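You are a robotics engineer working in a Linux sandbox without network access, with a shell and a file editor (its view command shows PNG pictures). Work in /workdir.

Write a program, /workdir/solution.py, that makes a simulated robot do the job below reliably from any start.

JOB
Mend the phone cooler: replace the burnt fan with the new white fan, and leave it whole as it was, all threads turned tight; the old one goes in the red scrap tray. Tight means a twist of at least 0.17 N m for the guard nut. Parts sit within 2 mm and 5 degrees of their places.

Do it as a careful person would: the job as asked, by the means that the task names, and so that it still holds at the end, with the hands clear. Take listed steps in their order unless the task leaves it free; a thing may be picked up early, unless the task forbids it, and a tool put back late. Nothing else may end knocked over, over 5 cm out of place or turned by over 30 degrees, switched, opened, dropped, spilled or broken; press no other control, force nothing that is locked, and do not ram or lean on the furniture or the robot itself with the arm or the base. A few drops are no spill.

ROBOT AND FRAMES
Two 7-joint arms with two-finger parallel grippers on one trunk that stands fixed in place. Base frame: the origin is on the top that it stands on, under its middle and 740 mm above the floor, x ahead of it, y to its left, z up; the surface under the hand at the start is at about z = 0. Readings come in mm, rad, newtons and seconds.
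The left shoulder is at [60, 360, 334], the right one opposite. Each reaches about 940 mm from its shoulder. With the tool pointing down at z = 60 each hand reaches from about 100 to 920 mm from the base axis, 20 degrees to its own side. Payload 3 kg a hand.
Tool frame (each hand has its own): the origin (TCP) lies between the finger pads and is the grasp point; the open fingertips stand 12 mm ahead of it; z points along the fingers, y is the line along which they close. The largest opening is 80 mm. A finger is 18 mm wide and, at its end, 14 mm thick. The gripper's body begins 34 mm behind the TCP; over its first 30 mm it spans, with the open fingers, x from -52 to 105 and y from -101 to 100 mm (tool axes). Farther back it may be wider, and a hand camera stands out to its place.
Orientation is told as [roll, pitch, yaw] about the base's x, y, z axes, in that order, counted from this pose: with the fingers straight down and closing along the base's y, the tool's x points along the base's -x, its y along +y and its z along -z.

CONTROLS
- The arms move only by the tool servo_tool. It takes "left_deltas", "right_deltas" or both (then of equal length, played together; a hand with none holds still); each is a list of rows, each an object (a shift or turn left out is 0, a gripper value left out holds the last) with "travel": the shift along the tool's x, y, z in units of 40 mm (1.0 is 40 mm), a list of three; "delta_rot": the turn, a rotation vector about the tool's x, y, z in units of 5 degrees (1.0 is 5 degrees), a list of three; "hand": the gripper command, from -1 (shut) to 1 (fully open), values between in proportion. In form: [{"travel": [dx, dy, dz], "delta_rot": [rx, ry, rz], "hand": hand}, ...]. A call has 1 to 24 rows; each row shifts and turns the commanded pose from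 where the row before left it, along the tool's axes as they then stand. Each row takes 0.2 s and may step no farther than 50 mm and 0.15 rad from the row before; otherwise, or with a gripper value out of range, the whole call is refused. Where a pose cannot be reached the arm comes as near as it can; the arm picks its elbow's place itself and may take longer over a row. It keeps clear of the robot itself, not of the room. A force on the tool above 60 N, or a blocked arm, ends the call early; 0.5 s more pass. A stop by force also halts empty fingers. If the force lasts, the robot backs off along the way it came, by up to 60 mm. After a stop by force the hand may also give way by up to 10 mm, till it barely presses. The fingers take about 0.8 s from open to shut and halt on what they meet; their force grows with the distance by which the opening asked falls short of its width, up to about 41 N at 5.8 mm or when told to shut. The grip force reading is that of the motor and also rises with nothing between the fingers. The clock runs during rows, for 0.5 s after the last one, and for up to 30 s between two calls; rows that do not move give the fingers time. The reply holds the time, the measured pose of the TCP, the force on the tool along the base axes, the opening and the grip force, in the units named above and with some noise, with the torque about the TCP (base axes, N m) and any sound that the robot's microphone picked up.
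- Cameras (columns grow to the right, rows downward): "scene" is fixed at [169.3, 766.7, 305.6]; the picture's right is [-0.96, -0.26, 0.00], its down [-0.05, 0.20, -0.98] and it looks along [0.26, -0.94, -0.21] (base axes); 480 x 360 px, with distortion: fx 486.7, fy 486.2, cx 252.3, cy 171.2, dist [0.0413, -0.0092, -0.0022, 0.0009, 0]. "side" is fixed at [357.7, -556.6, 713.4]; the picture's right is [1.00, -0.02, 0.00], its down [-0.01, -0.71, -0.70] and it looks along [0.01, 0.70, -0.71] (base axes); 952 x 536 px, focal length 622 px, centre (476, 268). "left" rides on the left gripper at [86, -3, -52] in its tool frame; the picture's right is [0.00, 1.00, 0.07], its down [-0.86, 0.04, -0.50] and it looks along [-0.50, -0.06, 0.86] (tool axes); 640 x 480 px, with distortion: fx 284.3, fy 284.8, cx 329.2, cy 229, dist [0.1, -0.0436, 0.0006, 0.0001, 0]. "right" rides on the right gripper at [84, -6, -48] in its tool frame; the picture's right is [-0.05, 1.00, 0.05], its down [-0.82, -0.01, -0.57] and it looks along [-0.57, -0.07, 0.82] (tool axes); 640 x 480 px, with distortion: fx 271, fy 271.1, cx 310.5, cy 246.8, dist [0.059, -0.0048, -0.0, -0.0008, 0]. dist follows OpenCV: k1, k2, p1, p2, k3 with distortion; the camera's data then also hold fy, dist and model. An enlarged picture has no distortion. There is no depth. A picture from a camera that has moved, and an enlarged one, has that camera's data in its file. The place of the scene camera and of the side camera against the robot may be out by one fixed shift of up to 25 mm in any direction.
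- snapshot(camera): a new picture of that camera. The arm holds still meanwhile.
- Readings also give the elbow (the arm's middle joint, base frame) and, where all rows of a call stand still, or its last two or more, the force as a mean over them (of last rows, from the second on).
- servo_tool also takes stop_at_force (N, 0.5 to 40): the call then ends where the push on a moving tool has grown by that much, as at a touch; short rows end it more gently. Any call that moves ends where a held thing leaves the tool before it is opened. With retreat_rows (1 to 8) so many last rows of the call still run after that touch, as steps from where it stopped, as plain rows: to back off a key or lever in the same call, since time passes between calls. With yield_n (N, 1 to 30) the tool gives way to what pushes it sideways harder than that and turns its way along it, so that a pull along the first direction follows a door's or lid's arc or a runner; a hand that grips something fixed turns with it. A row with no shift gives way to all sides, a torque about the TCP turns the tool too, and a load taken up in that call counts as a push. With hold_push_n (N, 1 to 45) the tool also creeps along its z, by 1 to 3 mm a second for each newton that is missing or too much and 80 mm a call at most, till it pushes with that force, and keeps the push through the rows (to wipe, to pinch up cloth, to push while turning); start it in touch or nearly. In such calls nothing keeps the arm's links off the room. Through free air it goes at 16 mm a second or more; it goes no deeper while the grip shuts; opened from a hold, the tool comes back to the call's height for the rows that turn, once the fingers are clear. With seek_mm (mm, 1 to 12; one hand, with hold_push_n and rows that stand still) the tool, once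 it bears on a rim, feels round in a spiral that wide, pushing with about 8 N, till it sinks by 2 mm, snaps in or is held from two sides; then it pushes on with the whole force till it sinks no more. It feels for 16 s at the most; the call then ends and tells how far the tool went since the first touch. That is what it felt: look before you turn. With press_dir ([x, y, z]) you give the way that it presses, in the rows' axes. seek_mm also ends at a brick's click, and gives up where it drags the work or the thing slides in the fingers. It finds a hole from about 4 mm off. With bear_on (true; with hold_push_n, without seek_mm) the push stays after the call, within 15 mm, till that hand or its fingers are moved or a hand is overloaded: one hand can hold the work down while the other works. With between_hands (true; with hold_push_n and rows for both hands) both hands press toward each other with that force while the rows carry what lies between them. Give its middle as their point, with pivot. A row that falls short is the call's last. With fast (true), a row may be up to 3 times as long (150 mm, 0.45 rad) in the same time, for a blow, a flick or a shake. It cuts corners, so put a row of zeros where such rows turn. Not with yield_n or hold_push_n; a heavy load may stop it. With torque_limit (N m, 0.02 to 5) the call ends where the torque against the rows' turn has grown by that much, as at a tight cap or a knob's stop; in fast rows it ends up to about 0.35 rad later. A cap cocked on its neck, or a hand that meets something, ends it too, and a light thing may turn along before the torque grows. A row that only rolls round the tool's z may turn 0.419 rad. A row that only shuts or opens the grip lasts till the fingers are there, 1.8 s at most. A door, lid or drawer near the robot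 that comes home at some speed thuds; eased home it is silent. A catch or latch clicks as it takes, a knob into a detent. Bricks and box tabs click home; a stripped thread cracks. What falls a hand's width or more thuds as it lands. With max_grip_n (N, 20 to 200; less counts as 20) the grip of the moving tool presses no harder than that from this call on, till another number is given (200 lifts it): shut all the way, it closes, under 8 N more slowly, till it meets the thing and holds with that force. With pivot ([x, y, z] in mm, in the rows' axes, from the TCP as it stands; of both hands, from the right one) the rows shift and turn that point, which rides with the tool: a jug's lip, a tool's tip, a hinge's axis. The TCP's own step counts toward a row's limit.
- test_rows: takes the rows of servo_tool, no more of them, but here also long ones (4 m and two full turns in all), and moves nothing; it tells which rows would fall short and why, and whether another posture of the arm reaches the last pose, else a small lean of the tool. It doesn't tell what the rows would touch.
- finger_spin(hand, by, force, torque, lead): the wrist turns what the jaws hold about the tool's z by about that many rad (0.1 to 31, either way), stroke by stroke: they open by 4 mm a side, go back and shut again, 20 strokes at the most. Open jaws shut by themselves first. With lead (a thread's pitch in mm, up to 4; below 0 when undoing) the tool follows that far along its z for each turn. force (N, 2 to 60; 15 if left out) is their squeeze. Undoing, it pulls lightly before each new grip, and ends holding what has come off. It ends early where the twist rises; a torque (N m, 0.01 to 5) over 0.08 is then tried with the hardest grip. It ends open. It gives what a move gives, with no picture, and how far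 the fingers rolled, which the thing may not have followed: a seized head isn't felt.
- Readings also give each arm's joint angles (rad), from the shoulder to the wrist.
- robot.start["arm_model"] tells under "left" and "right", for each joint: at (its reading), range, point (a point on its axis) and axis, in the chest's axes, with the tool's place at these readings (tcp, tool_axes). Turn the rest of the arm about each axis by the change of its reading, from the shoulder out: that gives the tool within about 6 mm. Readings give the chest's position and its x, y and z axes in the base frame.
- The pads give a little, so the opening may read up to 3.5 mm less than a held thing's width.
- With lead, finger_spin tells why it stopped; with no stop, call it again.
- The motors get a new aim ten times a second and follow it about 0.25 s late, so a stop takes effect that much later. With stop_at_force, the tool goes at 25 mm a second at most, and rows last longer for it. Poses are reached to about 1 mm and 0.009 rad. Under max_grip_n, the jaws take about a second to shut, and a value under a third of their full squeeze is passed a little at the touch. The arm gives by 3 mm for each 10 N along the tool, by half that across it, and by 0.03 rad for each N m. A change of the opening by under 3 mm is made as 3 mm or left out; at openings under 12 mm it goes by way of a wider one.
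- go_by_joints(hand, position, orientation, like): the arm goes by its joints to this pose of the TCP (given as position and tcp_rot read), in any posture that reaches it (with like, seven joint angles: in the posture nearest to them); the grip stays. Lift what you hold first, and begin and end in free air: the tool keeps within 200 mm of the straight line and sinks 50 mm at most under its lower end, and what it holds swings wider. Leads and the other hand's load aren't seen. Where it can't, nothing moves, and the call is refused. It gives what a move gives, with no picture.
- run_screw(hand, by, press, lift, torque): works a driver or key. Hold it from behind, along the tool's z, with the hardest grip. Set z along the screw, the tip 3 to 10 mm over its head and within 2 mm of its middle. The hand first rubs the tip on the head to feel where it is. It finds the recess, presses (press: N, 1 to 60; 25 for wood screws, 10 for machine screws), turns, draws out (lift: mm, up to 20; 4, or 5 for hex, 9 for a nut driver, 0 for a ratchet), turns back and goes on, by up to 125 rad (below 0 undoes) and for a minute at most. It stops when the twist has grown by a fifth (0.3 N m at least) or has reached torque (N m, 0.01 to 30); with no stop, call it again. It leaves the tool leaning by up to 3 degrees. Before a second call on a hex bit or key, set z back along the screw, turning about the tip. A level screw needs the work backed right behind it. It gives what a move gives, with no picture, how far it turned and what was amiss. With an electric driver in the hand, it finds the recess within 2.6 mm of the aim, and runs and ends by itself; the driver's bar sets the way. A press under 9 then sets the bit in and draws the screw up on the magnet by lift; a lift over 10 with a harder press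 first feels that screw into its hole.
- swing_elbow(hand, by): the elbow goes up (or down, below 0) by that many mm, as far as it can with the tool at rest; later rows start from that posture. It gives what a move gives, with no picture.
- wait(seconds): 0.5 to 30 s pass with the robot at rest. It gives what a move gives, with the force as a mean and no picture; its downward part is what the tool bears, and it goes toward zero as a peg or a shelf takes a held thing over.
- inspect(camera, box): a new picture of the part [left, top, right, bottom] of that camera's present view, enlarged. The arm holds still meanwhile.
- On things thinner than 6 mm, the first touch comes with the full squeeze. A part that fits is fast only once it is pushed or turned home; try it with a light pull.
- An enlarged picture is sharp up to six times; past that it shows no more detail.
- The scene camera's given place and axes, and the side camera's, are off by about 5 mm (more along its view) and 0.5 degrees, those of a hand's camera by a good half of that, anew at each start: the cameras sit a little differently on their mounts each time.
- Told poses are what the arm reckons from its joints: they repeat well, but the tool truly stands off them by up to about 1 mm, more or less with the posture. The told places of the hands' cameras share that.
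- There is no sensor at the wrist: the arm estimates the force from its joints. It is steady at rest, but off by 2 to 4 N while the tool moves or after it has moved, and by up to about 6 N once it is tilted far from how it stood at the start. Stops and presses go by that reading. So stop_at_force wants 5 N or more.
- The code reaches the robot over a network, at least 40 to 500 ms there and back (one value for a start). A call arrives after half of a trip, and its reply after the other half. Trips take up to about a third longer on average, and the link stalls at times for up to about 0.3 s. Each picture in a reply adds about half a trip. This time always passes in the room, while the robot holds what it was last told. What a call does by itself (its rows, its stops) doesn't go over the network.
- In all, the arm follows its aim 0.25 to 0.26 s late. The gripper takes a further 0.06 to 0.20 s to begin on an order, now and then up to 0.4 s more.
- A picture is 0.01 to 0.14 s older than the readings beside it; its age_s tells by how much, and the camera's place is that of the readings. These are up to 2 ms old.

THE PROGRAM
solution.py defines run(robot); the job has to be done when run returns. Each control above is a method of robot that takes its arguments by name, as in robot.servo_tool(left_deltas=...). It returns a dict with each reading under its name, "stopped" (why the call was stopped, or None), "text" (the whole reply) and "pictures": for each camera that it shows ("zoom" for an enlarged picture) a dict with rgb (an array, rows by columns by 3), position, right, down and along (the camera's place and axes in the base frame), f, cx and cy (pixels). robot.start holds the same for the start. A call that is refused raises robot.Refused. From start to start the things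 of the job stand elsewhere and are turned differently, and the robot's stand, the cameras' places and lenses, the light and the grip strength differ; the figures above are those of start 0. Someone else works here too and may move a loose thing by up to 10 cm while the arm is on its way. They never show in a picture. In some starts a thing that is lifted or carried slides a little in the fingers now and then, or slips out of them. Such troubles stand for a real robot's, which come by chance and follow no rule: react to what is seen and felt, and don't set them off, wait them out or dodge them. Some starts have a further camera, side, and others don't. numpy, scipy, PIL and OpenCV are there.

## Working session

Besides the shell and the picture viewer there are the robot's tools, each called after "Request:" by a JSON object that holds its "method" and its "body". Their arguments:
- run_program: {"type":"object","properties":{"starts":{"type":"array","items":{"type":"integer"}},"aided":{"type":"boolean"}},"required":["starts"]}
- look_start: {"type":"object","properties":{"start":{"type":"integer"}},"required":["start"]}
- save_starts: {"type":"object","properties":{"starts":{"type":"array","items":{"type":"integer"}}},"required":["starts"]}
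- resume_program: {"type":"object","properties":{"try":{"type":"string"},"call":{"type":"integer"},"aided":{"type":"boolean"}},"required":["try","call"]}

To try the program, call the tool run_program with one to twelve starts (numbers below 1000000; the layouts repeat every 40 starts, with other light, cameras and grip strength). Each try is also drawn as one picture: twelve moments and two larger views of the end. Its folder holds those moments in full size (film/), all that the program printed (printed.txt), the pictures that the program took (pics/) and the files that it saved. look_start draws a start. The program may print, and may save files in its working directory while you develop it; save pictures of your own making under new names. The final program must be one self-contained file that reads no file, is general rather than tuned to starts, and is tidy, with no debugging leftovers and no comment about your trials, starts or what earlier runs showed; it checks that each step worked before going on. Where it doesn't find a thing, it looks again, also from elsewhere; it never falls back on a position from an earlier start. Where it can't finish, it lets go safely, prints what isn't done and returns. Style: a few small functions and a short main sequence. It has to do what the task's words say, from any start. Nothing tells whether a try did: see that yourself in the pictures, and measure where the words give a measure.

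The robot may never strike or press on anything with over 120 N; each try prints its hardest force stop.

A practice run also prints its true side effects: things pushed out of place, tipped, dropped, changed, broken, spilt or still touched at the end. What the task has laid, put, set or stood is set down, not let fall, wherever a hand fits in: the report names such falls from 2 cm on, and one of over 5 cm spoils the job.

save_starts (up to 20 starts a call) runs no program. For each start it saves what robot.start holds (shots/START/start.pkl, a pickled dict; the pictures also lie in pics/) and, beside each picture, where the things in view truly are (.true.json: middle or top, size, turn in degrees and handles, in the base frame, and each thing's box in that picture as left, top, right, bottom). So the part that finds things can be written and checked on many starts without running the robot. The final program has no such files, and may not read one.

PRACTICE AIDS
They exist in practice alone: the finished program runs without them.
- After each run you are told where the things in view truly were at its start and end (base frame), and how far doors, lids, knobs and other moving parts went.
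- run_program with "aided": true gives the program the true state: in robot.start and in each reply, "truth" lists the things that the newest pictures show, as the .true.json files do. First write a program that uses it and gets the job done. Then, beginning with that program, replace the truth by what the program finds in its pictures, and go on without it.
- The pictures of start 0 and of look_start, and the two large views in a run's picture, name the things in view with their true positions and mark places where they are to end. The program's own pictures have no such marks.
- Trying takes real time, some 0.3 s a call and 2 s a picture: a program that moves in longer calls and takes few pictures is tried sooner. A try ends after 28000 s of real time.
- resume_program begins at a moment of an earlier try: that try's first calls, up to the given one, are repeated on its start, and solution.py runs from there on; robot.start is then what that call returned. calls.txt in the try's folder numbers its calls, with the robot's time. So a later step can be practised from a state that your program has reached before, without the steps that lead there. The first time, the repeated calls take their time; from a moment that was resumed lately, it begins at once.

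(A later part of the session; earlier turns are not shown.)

Request:
{"method": "run_program", "body": {"starts": [50001,50002,50005,50010,50013,50016,50018,50023,50026,50029,50035,50038]}}

```text
start 50001: the program ran to its end; ended at 706 s after 566 calls; force stops 0; side effects: none; picture: runs/053_start50001/film.png
truly, at the start (base frame, mm): white fan middle [238.0, -175.0, 16.0], turned 85.0 degrees; fan shroud middle [257.0, 40.0, 29.0], turned -95.0 degrees; fan guard middle [257.0, 40.0, 46.0], turned -95.0 degrees; guard nut middle [257.0, 40.0, 56.0], turned -95.0 degrees; burnt fan middle [257.0, 40.0, 34.0], turned -95.0 degrees; red scrap tray top [272.0, 250.0, 15.0], turned -79.0 degrees; phone cooler leaflet middle [513.0, 107.0, 131.0], turned -95.0 degrees; parts bin middle [443.0, -417.0, 56.0], turned -86.0 degrees
truly, at the end (base frame, mm): heat sink middle [256.0, 39.0, 25.0], turned -97.0 degrees; white fan middle [256.0, 39.0, 34.0], turned 83.0 degrees; fan shroud middle [256.0, 39.0, 29.0], turned -98.0 degrees; fan guard middle [256.0, 40.0, 45.0], turned -98.0 degrees; guard nut middle [257.0, 40.0, 56.0], turned 156.0 degrees; burnt fan middle [276.0, 251.0, 20.0], turned -99.0 degrees; red scrap tray top [272.0, 250.0, 15.0], turned -79.0 degrees; cooler foot middle [257.0, 40.0, 35.0], turned -97.0 degrees; repair pallet middle [225.0, 43.0, 8.0], turned -95.0 degrees; phone cooler leaflet middle [513.0, 107.0, 131.0], turned -95.0 degrees; red scrap tray middle [272.0, 250.0, 25.0], turned -79.0 degrees; parts bin middle [460.0, -602.0, 56.0], turned -95.0 degrees; parts bin middle [443.0, -417.0, 56.0], turned -86.0 degrees
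The nut bears a twist of 0.51 N m.
The cooler is mended.

start 50002: the program ran to its end; ended at 867 s after 691 calls; force stops 0; side effects: none; picture: runs/053_start50002/film.png
truly, at the start (base frame, mm): heat sink middle [369.0, 161.0, 22.0], turned -85.0 degrees; white fan middle [290.0, -269.0, 12.0], turned 126.0 degrees; fan shroud middle [369.0, 160.0, 26.0], turned -86.0 degrees; fan guard middle [369.0, 160.0, 42.0], turned -85.0 degrees; guard nut middle [369.0, 161.0, 54.0], turned -25.0 degrees; burnt fan middle [369.0, 161.0, 30.0], turned -85.0 degrees; red scrap tray top [419.0, 258.0, 11.0], turned 70.0 degrees; phone cooler leaflet middle [605.0, 37.0, 127.0], turned -91.0 degrees; blue t-shirt middle [367.0, 603.0, 38.0], its own corners (two of the hem, then the upper outer ends) [[274.0, 607.0, -2.0], [380.0, 620.0, -4.0], [273.0, 489.0, 7.0], [307.0, 670.0, -4.0]], the middle of its top edge [472.0, 559.0, -1.0], 12% lying open; repair pallet middle [319.0, 2.0, 4.0], turned -97.0 degrees; cooler foot middle [369.0, 161.0, 31.0], turned -85.0 degrees; red scrap tray middle [419.0, 258.0, 20.0], turned 70.0 degrees
truly, at the end (base frame, mm): heat sink middle [369.0, 160.0, 22.0], turned -83.0 degrees; white fan middle [369.0, 160.0, 30.0], turned 140.0 degrees; fan shroud middle [369.0, 160.0, 26.0], turned -83.0 degrees; fan guard middle [369.0, 160.0, 42.0], turned -85.0 degrees; guard nut middle [369.0, 160.0, 52.0], turned -59.0 degrees; burnt fan middle [418.0, 254.0, 16.0], turned -96.0 degrees; red scrap tray top [420.0, 257.0, 11.0], turned 70.0 degrees; cooler foot middle [369.0, 160.0, 31.0], turned -83.0 degrees; red scrap tray middle [420.0, 257.0, 20.0], turned 70.0 degrees; repair pallet middle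 [319.0, 1.0, 4.0], turned -97.0 degrees; phone cooler leaflet middle [605.0, 37.0, 127.0], turned -91.0 degrees; parts bin middle [561.0, -452.0, 58.0], turned -93.0 degrees; parts bin middle [538.0, -649.0, 58.0], turned -97.0 degrees
Trouble: the cover does not sit right
Trouble: the arm was stopped: stopped in row 5 (left hand): the held thing left the tool; the commanded pose is now the measured one
The nut bears a twist of 0.43 N m.
The cooler is mended.

start 50005: the program ran to its end; ended at 783 s after 640 calls; force stops 0; side effects: none; picture: runs/053_start50005/film.png
truly, at the start (base frame, mm): heat sink middle [265.0, 153.0, 16.0], turned -75.0 degrees; white fan middle [291.0, -233.0, 7.0], turned -159.0 degrees; fan shroud middle [265.0, 153.0, 20.0], turned -75.0 degrees; fan guard middle [265.0, 153.0, 36.0], turned -75.0 degrees; guard nut middle [265.0, 153.0, 47.0], turned -88.0 degrees; burnt fan middle [265.0, 153.0, 24.0], turned -75.0 degrees; red scrap tray top [298.0, 255.0, 6.0], turned 89.0 degrees; phone cooler leaflet middle [510.0, 29.0, 123.0], turned -96.0 degrees; blue t-shirt middle [232.0, 642.0, 34.0], its own corners (two of the hem, then the upper outer ends) [[138.0, 634.0, -7.0], [242.0, 660.0, -8.0], [151.0, 517.0, 2.0], [164.0, 701.0, -9.0]], the middle of its top edge [341.0, 610.0, -6.0], 12% lying open; red scrap tray middle [298.0, 255.0, 16.0], turned 89.0 degrees
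truly, at the end (base frame, mm): heat sink middle [265.0, 153.0, 16.0], turned -73.0 degrees; white fan middle [265.0, 153.0, 24.0], turned -143.0 degrees; fan shroud middle [265.0, 153.0, 20.0], turned -74.0 degrees; fan guard middle [265.0, 153.0, 36.0], turned -74.0 degrees; guard nut middle [265.0, 153.0, 46.0], turned -172.0 degrees; burnt fan middle [297.0, 253.0, 11.0], turned -86.0 degrees; red scrap tray top [298.0, 255.0, 6.0], turned 89.0 degrees; cooler foot middle [265.0, 153.0, 25.0], turned -74.0 degrees; red scrap tray middle [298.0, 255.0, 16.0], turned 89.0 degrees; repair pallet middle [253.0, 39.0, -1.0], turned -90.0 degrees; phone cooler leaflet middle [510.0, 29.0, 123.0], turned -96.0 degrees; parts bin middle [528.0, -579.0, 55.0], turned -92.0 degrees; parts bin middle [534.0, -398.0, 55.0], turned -97.0 degrees
The nut bears a twist of 0.43 N m.
The cooler is mended.

start 50010: the program ran to its end; ended at 720 s after 634 calls; force stops 0; side effects: none; picture: runs/053_start50010/film.png
truly, at the start (base frame, mm): heat sink middle [314.0, 279.0, 23.0], turned -34.0 degrees; white fan middle [412.0, -104.0, 13.0], turned 149.0 degrees; fan shroud middle [315.0, 279.0, 27.0], turned -34.0 degrees; fan guard middle [315.0, 279.0, 44.0], turned -34.0 degrees; guard nut middle [314.0, 279.0, 55.0], turned -123.0 degrees; burnt fan middle [314.0, 279.0, 31.0], turned -34.0 degrees; red scrap tray top [338.0, 410.0, 13.0], turned -2.0 degrees; phone cooler leaflet middle [565.0, 237.0, 128.0], turned -92.0 degrees; red scrap tray middle [338.0, 410.0, 23.0], turned -2.0 degrees; repair pallet middle [308.0, 163.0, 5.0], turned -85.0 degrees; cooler foot middle [314.0, 279.0, 33.0], turned -34.0 degrees; parts bin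 middle [620.0, -230.0, 57.0], turned -97.0 degrees; blue t-shirt middle [232.0, 761.0, 40.0], its own corners (two of the hem, then the upper outer ends) [[140.0, 746.0, -1.0], [241.0, 780.0, -3.0], [163.0, 630.0, 8.0], [159.0, 815.0, -3.0]], the middle of its top edge [344.0, 740.0, 0.0], 12% lying open
truly, at the end (base frame, mm): heat sink middle [317.0, 279.0, 23.0], turned -35.0 degrees; white fan middle [317.0, 279.0, 31.0], turned 108.0 degrees; fan shroud middle [316.0, 278.0, 27.0], turned -36.0 degrees; fan guard middle [316.0, 279.0, 43.0], turned -39.0 degrees; guard nut middle [316.0, 279.0, 54.0], turned -147.0 degrees; burnt fan middle [337.0, 407.0, 17.0], turned 7.0 degrees; red scrap tray top [338.0, 410.0, 13.0], turned -2.0 degrees; cooler foot middle [316.0, 279.0, 33.0], turned -36.0 degrees; red scrap tray middle [338.0, 410.0, 23.0], turned -2.0 degrees; repair pallet middle [308.0, 163.0, 5.0], turned -85.0 degrees; phone cooler leaflet middle [565.0, 237.0, 128.0], turned -92.0 degrees
The nut bears a twist of 0.55 N m.
The cooler is mended.

start 50013: the program ran to its end; ended at 660 s after 526 calls; force stops 0; side effects: none; picture: runs/053_start50013/film.png
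truly, at the start (base frame, mm): heat sink middle [277.0, -29.0, 17.0], turned -93.0 degrees; white fan middle [275.0, -242.0, 8.0], turned 160.0 degrees; fan shroud middle [277.0, -29.0, 21.0], turned -93.0 degrees; fan guard middle [277.0, -29.0, 37.0], turned -93.0 degrees; guard nut middle [277.0, -29.0, 47.0], turned -104.0 degrees; burnt fan middle [277.0, -29.0, 25.0], turned -93.0 degrees; red scrap tray top [305.0, 177.0, 7.0], turned 179.0 degrees; parts bin middle [499.0, -486.0, 57.0], turned -81.0 degrees; phone cooler leaflet middle [495.0, -93.0, 124.0], turned -87.0 degrees; parts bin middle [479.0, -681.0, 57.0], turned -88.0 degrees; red scrap tray middle [305.0, 177.0, 16.0], turned 179.0 degrees
truly, at the end (base frame, mm): heat sink middle [277.0, -29.0, 17.0], turned -94.0 degrees; white fan middle [277.0, -30.0, 25.0], turned 166.0 degrees; fan shroud middle [278.0, -29.0, 21.0], turned -96.0 degrees; fan guard middle [277.0, -29.0, 36.0], turned -96.0 degrees; guard nut middle [277.0, -29.0, 46.0], turned -173.0 degrees; burnt fan middle [304.0, 177.0, 12.0], turned -93.0 degrees; red scrap tray top [305.0, 177.0, 7.0], turned 179.0 degrees; cooler foot middle [277.0, -29.0, 26.0], turned -95.0 degrees; repair pallet middle [247.0, -28.0, 0.0], turned -93.0 degrees; phone cooler leaflet middle [495.0, -93.0, 124.0], turned -87.0 degrees; red scrap tray middle [305.0, 177.0, 16.0], turned 179.0 degrees; parts bin middle [499.0, -486.0, 57.0], turned -81.0 degrees; parts bin middle [479.0, -681.0, 57.0], turned -88.0 degrees
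The nut bears a twist of 0.52 N m.
The cooler is mended.

start 50016: the program ran to its end; ended at 676 s after 568 calls; force stops 0; side effects: none; picture: runs/053_start50016/film.png
truly, at the start (base frame, mm): white fan middle [272.0, -213.0, 13.0], turned 163.0 degrees; fan shroud middle [292.0, -22.0, 26.0], turned -93.0 degrees; fan guard middle [292.0, -22.0, 41.0], turned -93.0 degrees; guard nut middle [292.0, -22.0, 52.0], turned -93.0 degrees; burnt fan middle [292.0, -22.0, 30.0], turned -93.0 degrees; red scrap tray top [307.0, 174.0, 12.0], turned -8.0 degrees; phone cooler leaflet middle [529.0, -29.0, 128.0], turned -89.0 degrees; parts bin middle [516.0, -480.0, 59.0], turned -90.0 degrees; red scrap tray middle [307.0, 174.0, 22.0], turned -8.0 degrees; cooler foot middle [292.0, -22.0, 31.0], turned -93.0 degrees
truly, at the end (base frame, mm): heat sink middle [292.0, -22.0, 22.0], turned -94.0 degrees; white fan middle [292.0, -22.0, 30.0], turned 162.0 degrees; fan shroud middle [293.0, -22.0, 26.0], turned -96.0 degrees; fan guard middle [292.0, -22.0, 41.0], turned -97.0 degrees; guard nut middle [292.0, -22.0, 51.0], turned 179.0 degrees; burnt fan middle [309.0, 177.0, 17.0], turned -92.0 degrees; red scrap tray top [307.0, 174.0, 12.0], turned -8.0 degrees; cooler foot middle [292.0, -22.0, 31.0], turned -95.0 degrees; repair pallet middle [262.0, -21.0, 4.0], turned -93.0 degrees; phone cooler leaflet middle [529.0, -29.0, 128.0], turned -89.0 degrees; red scrap tray middle [307.0, 174.0, 22.0], turned -8.0 degrees; parts bin middle [516.0, -480.0, 59.0], turned -90.0 degrees; parts bin middle [522.0, -656.0, 59.0], turned -93.0 degrees
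The nut bears a twist of 0.29 N m.
The cooler is mended.

start 50018: the program ran to its end; ended at 589 s after 501 calls; force stops 0; side effects: none; picture: runs/053_start50018/film.png
truly, at the start (base frame, mm): heat sink middle [370.0, 54.0, 18.0], turned -95.0 degrees; white fan middle [372.0, -137.0, 9.0], turned 2.0 degrees; fan shroud middle [370.0, 54.0, 22.0], turned -95.0 degrees; fan guard middle [370.0, 54.0, 38.0], turned -95.0 degrees; guard nut middle [370.0, 54.0, 48.0], turned -95.0 degrees; burnt fan middle [370.0, 54.0, 26.0], turned -95.0 degrees; red scrap tray top [393.0, 256.0, 8.0], turned 100.0 degrees; phone cooler leaflet middle [577.0, -37.0, 124.0], turned -94.0 degrees; red scrap tray middle [393.0, 256.0, 19.0], turned 100.0 degrees; cooler foot middle [370.0, 54.0, 27.0], turned -95.0 degrees; parts bin middle [568.0, -385.0, 56.0], turned -106.0 degrees; repair pallet middle [339.0, 57.0, 1.0], turned -95.0 degrees
truly, at the end (base frame, mm): heat sink middle [369.0, 54.0, 18.0], turned -97.0 degrees; white fan middle [370.0, 54.0, 26.0], turned -1.0 degrees; fan shroud middle [370.0, 54.0, 22.0], turned -98.0 degrees; fan guard middle [370.0, 54.0, 38.0], turned -99.0 degrees; guard nut middle [370.0, 54.0, 48.0], turned -117.0 degrees; burnt fan middle [395.0, 254.0, 13.0], turned -94.0 degrees; red scrap tray top [393.0, 255.0, 8.0], turned 100.0 degrees; cooler foot middle [370.0, 54.0, 27.0], turned -97.0 degrees; repair pallet middle [339.0, 57.0, 1.0], turned -95.0 degrees; phone cooler leaflet middle [577.0, -37.0, 124.0], turned -94.0 degrees; red scrap tray middle [393.0, 255.0, 19.0], turned 100.0 degrees; parts bin middle [560.0, -585.0, 56.0], turned -113.0 degrees; parts bin middle [568.0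, -385.0, 56.0], turned -106.0 degrees
The nut bears a twist of 0.54 N m.
The cooler is mended.

start 50023: the program ran to its end; ended at 635 s after 542 calls; force stops 0; side effects: none; picture: runs/053_start50023/film.png
truly, at the start (base frame, mm): white fan middle [317.0, -204.0, 13.0], turned -166.0 degrees; fan shroud middle [328.0, -29.0, 27.0], turned -97.0 degrees; fan guard middle [328.0, -29.0, 43.0], turned -97.0 degrees; guard nut middle [328.0, -29.0, 55.0], turned 106.0 degrees; burnt fan middle [328.0, -29.0, 31.0], turned -97.0 degrees; red scrap tray top [361.0, 168.0, 13.0], turned -66.0 degrees; phone cooler leaflet middle [600.0, 61.0, 129.0], turned -93.0 degrees; parts bin middle [539.0, -491.0, 62.0], turned -98.0 degrees; red scrap tray middle [361.0, 168.0, 23.0], turned -66.0 degrees; cooler foot middle [328.0, -29.0, 32.0], turned -97.0 degrees; repair pallet middle [297.0, -25.0, 5.0], turned -97.0 degrees
truly, at the end (base frame, mm): heat sink middle [328.0, -28.0, 23.0], turned -98.0 degrees; white fan middle [328.0, -28.0, 31.0], turned -168.0 degrees; fan shroud middle [328.0, -28.0, 27.0], turned -99.0 degrees; fan guard middle [328.0, -29.0, 42.0], turned -100.0 degrees; guard nut middle [328.0, -29.0, 53.0], turned -83.0 degrees; burnt fan middle [361.0, 169.0, 18.0], turned -96.0 degrees; red scrap tray top [361.0, 168.0, 13.0], turned -66.0 degrees; cooler foot middle [328.0, -29.0, 32.0], turned -98.0 degrees; repair pallet middle [297.0, -25.0, 5.0], turned -97.0 degrees; red scrap tray middle [361.0, 168.0, 23.0], turned -66.0 degrees; phone cooler leaflet middle [600.0, 61.0, 129.0], turned -93.0 degrees; parts bin middle [539.0, -491.0, 62.0], turned -98.0 degrees; parts bin middle [518.0, -675.0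, 62.0], turned -97.0 degrees
The nut bears a twist of 0.46 N m.
The cooler is mended.

start 50026: the program ran to its end; ended at 652 s after 553 calls; force stops 0; side effects: none; picture: runs/053_start50026/film.png
truly, at the start (base frame, mm): heat sink middle [300.0, 82.0, 23.0], turned -96.0 degrees; white fan middle [299.0, -98.0, 14.0], turned 59.0 degrees; fan shroud middle [300.0, 82.0, 27.0], turned -96.0 degrees; fan guard middle [300.0, 82.0, 42.0], turned -96.0 degrees; guard nut middle [300.0, 82.0, 51.0], turned -96.0 degrees; burnt fan middle [300.0, 82.0, 31.0], turned -96.0 degrees; red scrap tray top [321.0, 301.0, 14.0], turned 98.0 degrees; phone cooler leaflet middle [514.0, 37.0, 131.0], turned -94.0 degrees; red scrap tray middle [321.0, 301.0, 24.0], turned 98.0 degrees; parts bin middle [484.0, -376.0, 58.0], turned -92.0 degrees
truly, at the end (base frame, mm): heat sink middle [300.0, 82.0, 23.0], turned -100.0 degrees; white fan middle [300.0, 82.0, 31.0], turned 53.0 degrees; fan shroud middle [300.0, 82.0, 27.0], turned -97.0 degrees; fan guard middle [300.0, 82.0, 41.0], turned -100.0 degrees; guard nut middle [300.0, 82.0, 51.0], turned -145.0 degrees; burnt fan middle [320.0, 301.0, 18.0], turned -94.0 degrees; red scrap tray top [321.0, 301.0, 14.0], turned 98.0 degrees; cooler foot middle [300.0, 82.0, 32.0], turned -98.0 degrees; repair pallet middle [271.0, 85.0, 6.0], turned -96.0 degrees; phone cooler leaflet middle [514.0, 37.0, 131.0], turned -94.0 degrees; red scrap tray middle [321.0, 301.0, 24.0], turned 98.0 degrees; parts bin middle [504.0, -561.0, 58.0], turned -96.0 degrees; parts bin middle [484.0, -376.0, 58.0], turned -92.0 degrees
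The nut bears a twist of 0.50 N m.
The cooler is mended.

start 50029: the program ran to its end; ended at 623 s after 509 calls; force stops 0; side effects: none; picture: runs/053_start50029/film.png
truly, at the start (base frame, mm): heat sink middle [335.0, 92.0, 26.0], turned -94.0 degrees; white fan middle [314.0, -125.0, 17.0], turned 157.0 degrees; fan shroud middle [335.0, 92.0, 30.0], turned -94.0 degrees; fan guard middle [335.0, 92.0, 46.0], turned -94.0 degrees; guard nut middle [335.0, 92.0, 59.0], turned 161.0 degrees; burnt fan middle [335.0, 92.0, 34.0], turned -94.0 degrees; red scrap tray top [363.0, 301.0, 16.0], turned 83.0 degrees; red scrap tray middle [363.0, 301.0, 25.0], turned 83.0 degrees; phone cooler leaflet middle [593.0, 134.0, 132.0], turned -94.0 degrees; blue t-shirt middle [325.0, 697.0, 43.0], its own corners (two of the hem, then the upper outer ends) [[232.0, 696.0, 3.0], [337.0, 714.0, 1.0], [236.0, 578.0, 12.0], [262.0, 761.0, 1.0]], the middle of its top edge [432.0, 658.0, 4.0], 12% lying open; parts bin middle [564.0, -377.0, 61.0], turned -94.0 degrees
truly, at the end (base frame, mm): heat sink middle [335.0, 92.0, 26.0], turned -97.0 degrees; white fan middle [335.0, 91.0, 34.0], turned 154.0 degrees; fan shroud middle [335.0, 91.0, 30.0], turned -98.0 degrees; fan guard middle [335.0, 91.0, 46.0], turned -98.0 degrees; guard nut middle [335.0, 92.0, 56.0], turned -80.0 degrees; burnt fan middle [366.0, 299.0, 21.0], turned -94.0 degrees; red scrap tray top [363.0, 300.0, 16.0], turned 83.0 degrees; cooler foot middle [335.0, 92.0, 36.0], turned -96.0 degrees; repair pallet middle [304.0, 94.0, 8.0], turned -94.0 degrees; phone cooler leaflet middle [593.0, 134.0, 132.0], turned -94.0 degrees; red scrap tray middle [363.0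, 300.0, 25.0], turned 83.0 degrees; parts bin middle [552.0, -546.0, 61.0], turned -94.0 degrees; parts bin middle [564.0, -377.0, 61.0], turned -94.0 degrees
The nut bears a twist of 0.53 N m.
The cooler is mended.

start 50035: the program ran to its end; ended at 910 s after 659 calls; force stops 0; side effects: none; picture: runs/053_start50035/film.png
truly, at the start (base frame, mm): heat sink middle [350.0, 175.0, 20.0], turned -90.0 degrees; white fan middle [340.0, -253.0, 10.0], turned -107.0 degrees; fan shroud middle [350.0, 175.0, 24.0], turned -91.0 degrees; fan guard middle [350.0, 175.0, 40.0], turned -91.0 degrees; guard nut middle [350.0, 175.0, 50.0], turned -90.0 degrees; burnt fan middle [350.0, 175.0, 28.0], turned -90.0 degrees; red scrap tray top [402.0, 278.0, 10.0], turned 78.0 degrees; phone cooler leaflet middle [638.0, 77.0, 126.0], turned -95.0 degrees; blue t-shirt middle [362.0, 634.0, 37.0], its own corners (two of the hem, then the upper outer ends) [[268.0, 635.0, -4.0], [374.0, 651.0, -5.0], [271.0, 517.0, 6.0], [300.0, 700.0, -6.0]], the middle of its top edge [468.0, 593.0, -2.0], 12% lying open; red scrap tray middle [402.0, 278.0, 20.0], turned 78.0 degrees; repair pallet middle [332.0, 32.0, 2.0], turned -95.0 degrees
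truly, at the end (base frame, mm): heat sink middle [350.0, 174.0, 20.0], turned -90.0 degrees; white fan middle [350.0, 174.0, 28.0], turned -105.0 degrees; fan shroud middle [350.0, 175.0, 24.0], turned -91.0 degrees; fan guard middle [351.0, 174.0, 40.0], turned -93.0 degrees; guard nut middle [350.0, 174.0, 50.0], turned -177.0 degrees; burnt fan middle [400.0, 274.0, 14.0], turned -90.0 degrees; red scrap tray top [402.0, 278.0, 10.0], turned 78.0 degrees; cooler foot middle [350.0, 174.0, 29.0], turned -90.0 degrees; red scrap tray middle [402.0, 278.0, 20.0], turned 78.0 degrees; repair pallet middle [332.0, 32.0, 2.0], turned -95.0 degrees; phone cooler leaflet middle [638.0, 77.0, 126.0], turned -95.0 degrees; parts bin middle [570.0, -612.0, 58.0], turned -95.0 degrees; parts bin middle [580.0, -418.0, 58.0], turned -86.0 degrees
The nut bears a twist of 0.27 N m.
The cooler is mended.

start 50038: the program ran to its end; ended at 776 s after 520 calls; force stops 0; side effects: none; picture: runs/053_start50038/film.png
truly, at the start (base frame, mm): heat sink middle [321.0, 42.0, 26.0], turned -85.0 degrees; white fan middle [332.0, -201.0, 17.0], turned 129.0 degrees; fan shroud middle [321.0, 42.0, 30.0], turned -85.0 degrees; fan guard middle [321.0, 42.0, 46.0], turned -85.0 degrees; guard nut middle [321.0, 42.0, 58.0], turned 68.0 degrees; burnt fan middle [321.0, 42.0, 34.0], turned -85.0 degrees; red scrap tray top [316.0, 240.0, 16.0], turned -7.0 degrees; phone cooler leaflet middle [525.0, 144.0, 132.0], turned -83.0 degrees; parts bin middle [605.0, -346.0, 62.0], turned -71.0 degrees; red scrap tray middle [316.0, 240.0, 26.0], turned -7.0 degrees; cooler foot middle [321.0, 42.0, 35.0], turned -85.0 degrees; repair pallet middle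 [291.0, 38.0, 8.0], turned -85.0 degrees
truly, at the end (base frame, mm): heat sink middle [321.0, 41.0, 26.0], turned -87.0 degrees; white fan middle [321.0, 41.0, 34.0], turned 127.0 degrees; fan shroud middle [321.0, 41.0, 30.0], turned -89.0 degrees; fan guard middle [321.0, 41.0, 46.0], turned -86.0 degrees; guard nut middle [321.0, 41.0, 56.0], turned -106.0 degrees; burnt fan middle [316.0, 241.0, 21.0], turned -84.0 degrees; red scrap tray top [315.0, 240.0, 16.0], turned -7.0 degrees; cooler foot middle [321.0, 41.0, 35.0], turned -86.0 degrees; repair pallet middle [290.0, 39.0, 8.0], turned -85.0 degrees; phone cooler leaflet middle [525.0, 144.0, 132.0], turned -83.0 degrees; red scrap tray middle [315.0, 240.0, 26.0], turned -7.0 degrees; parts bin middle [644.0, -551.0, 62.0], turned -85.0 degrees; parts bin middle [605.0, -346.0, 62.0], turned -71.0 degrees
The nut bears a twist of 0.45 N m.
The cooler is mended.
```

```bash
cd /workdir && md5sum solution.py dev/main.py && wc -l solution.py && ls runs | tail -15 && ls runs/053_start50002 && cat runs/053_start50002/printed.txt
```

```text
904be9477f3241fdbebf70e56414c4c3  solution.py
904be9477f3241fdbebf70e56414c4c3  dev/main.py
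770 solution.py
051_start252
051_start275
052_start248
053_start50001
053_start50002
053_start50005
053_start50010
053_start50013
053_start50016
053_start50018
053_start50023
053_start50026
053_start50029
053_start50035
053_start50038
calls.txt
film
film.png
pics
printed.txt
solution.py
Trouble: the cover does not sit right
Trouble: the arm was stopped: stopped in row 5 (left hand): the held thing left the tool; the commanded pose is now the measured one
The nut bears a twist of 0.43 N m.
The cooler is mended.
```

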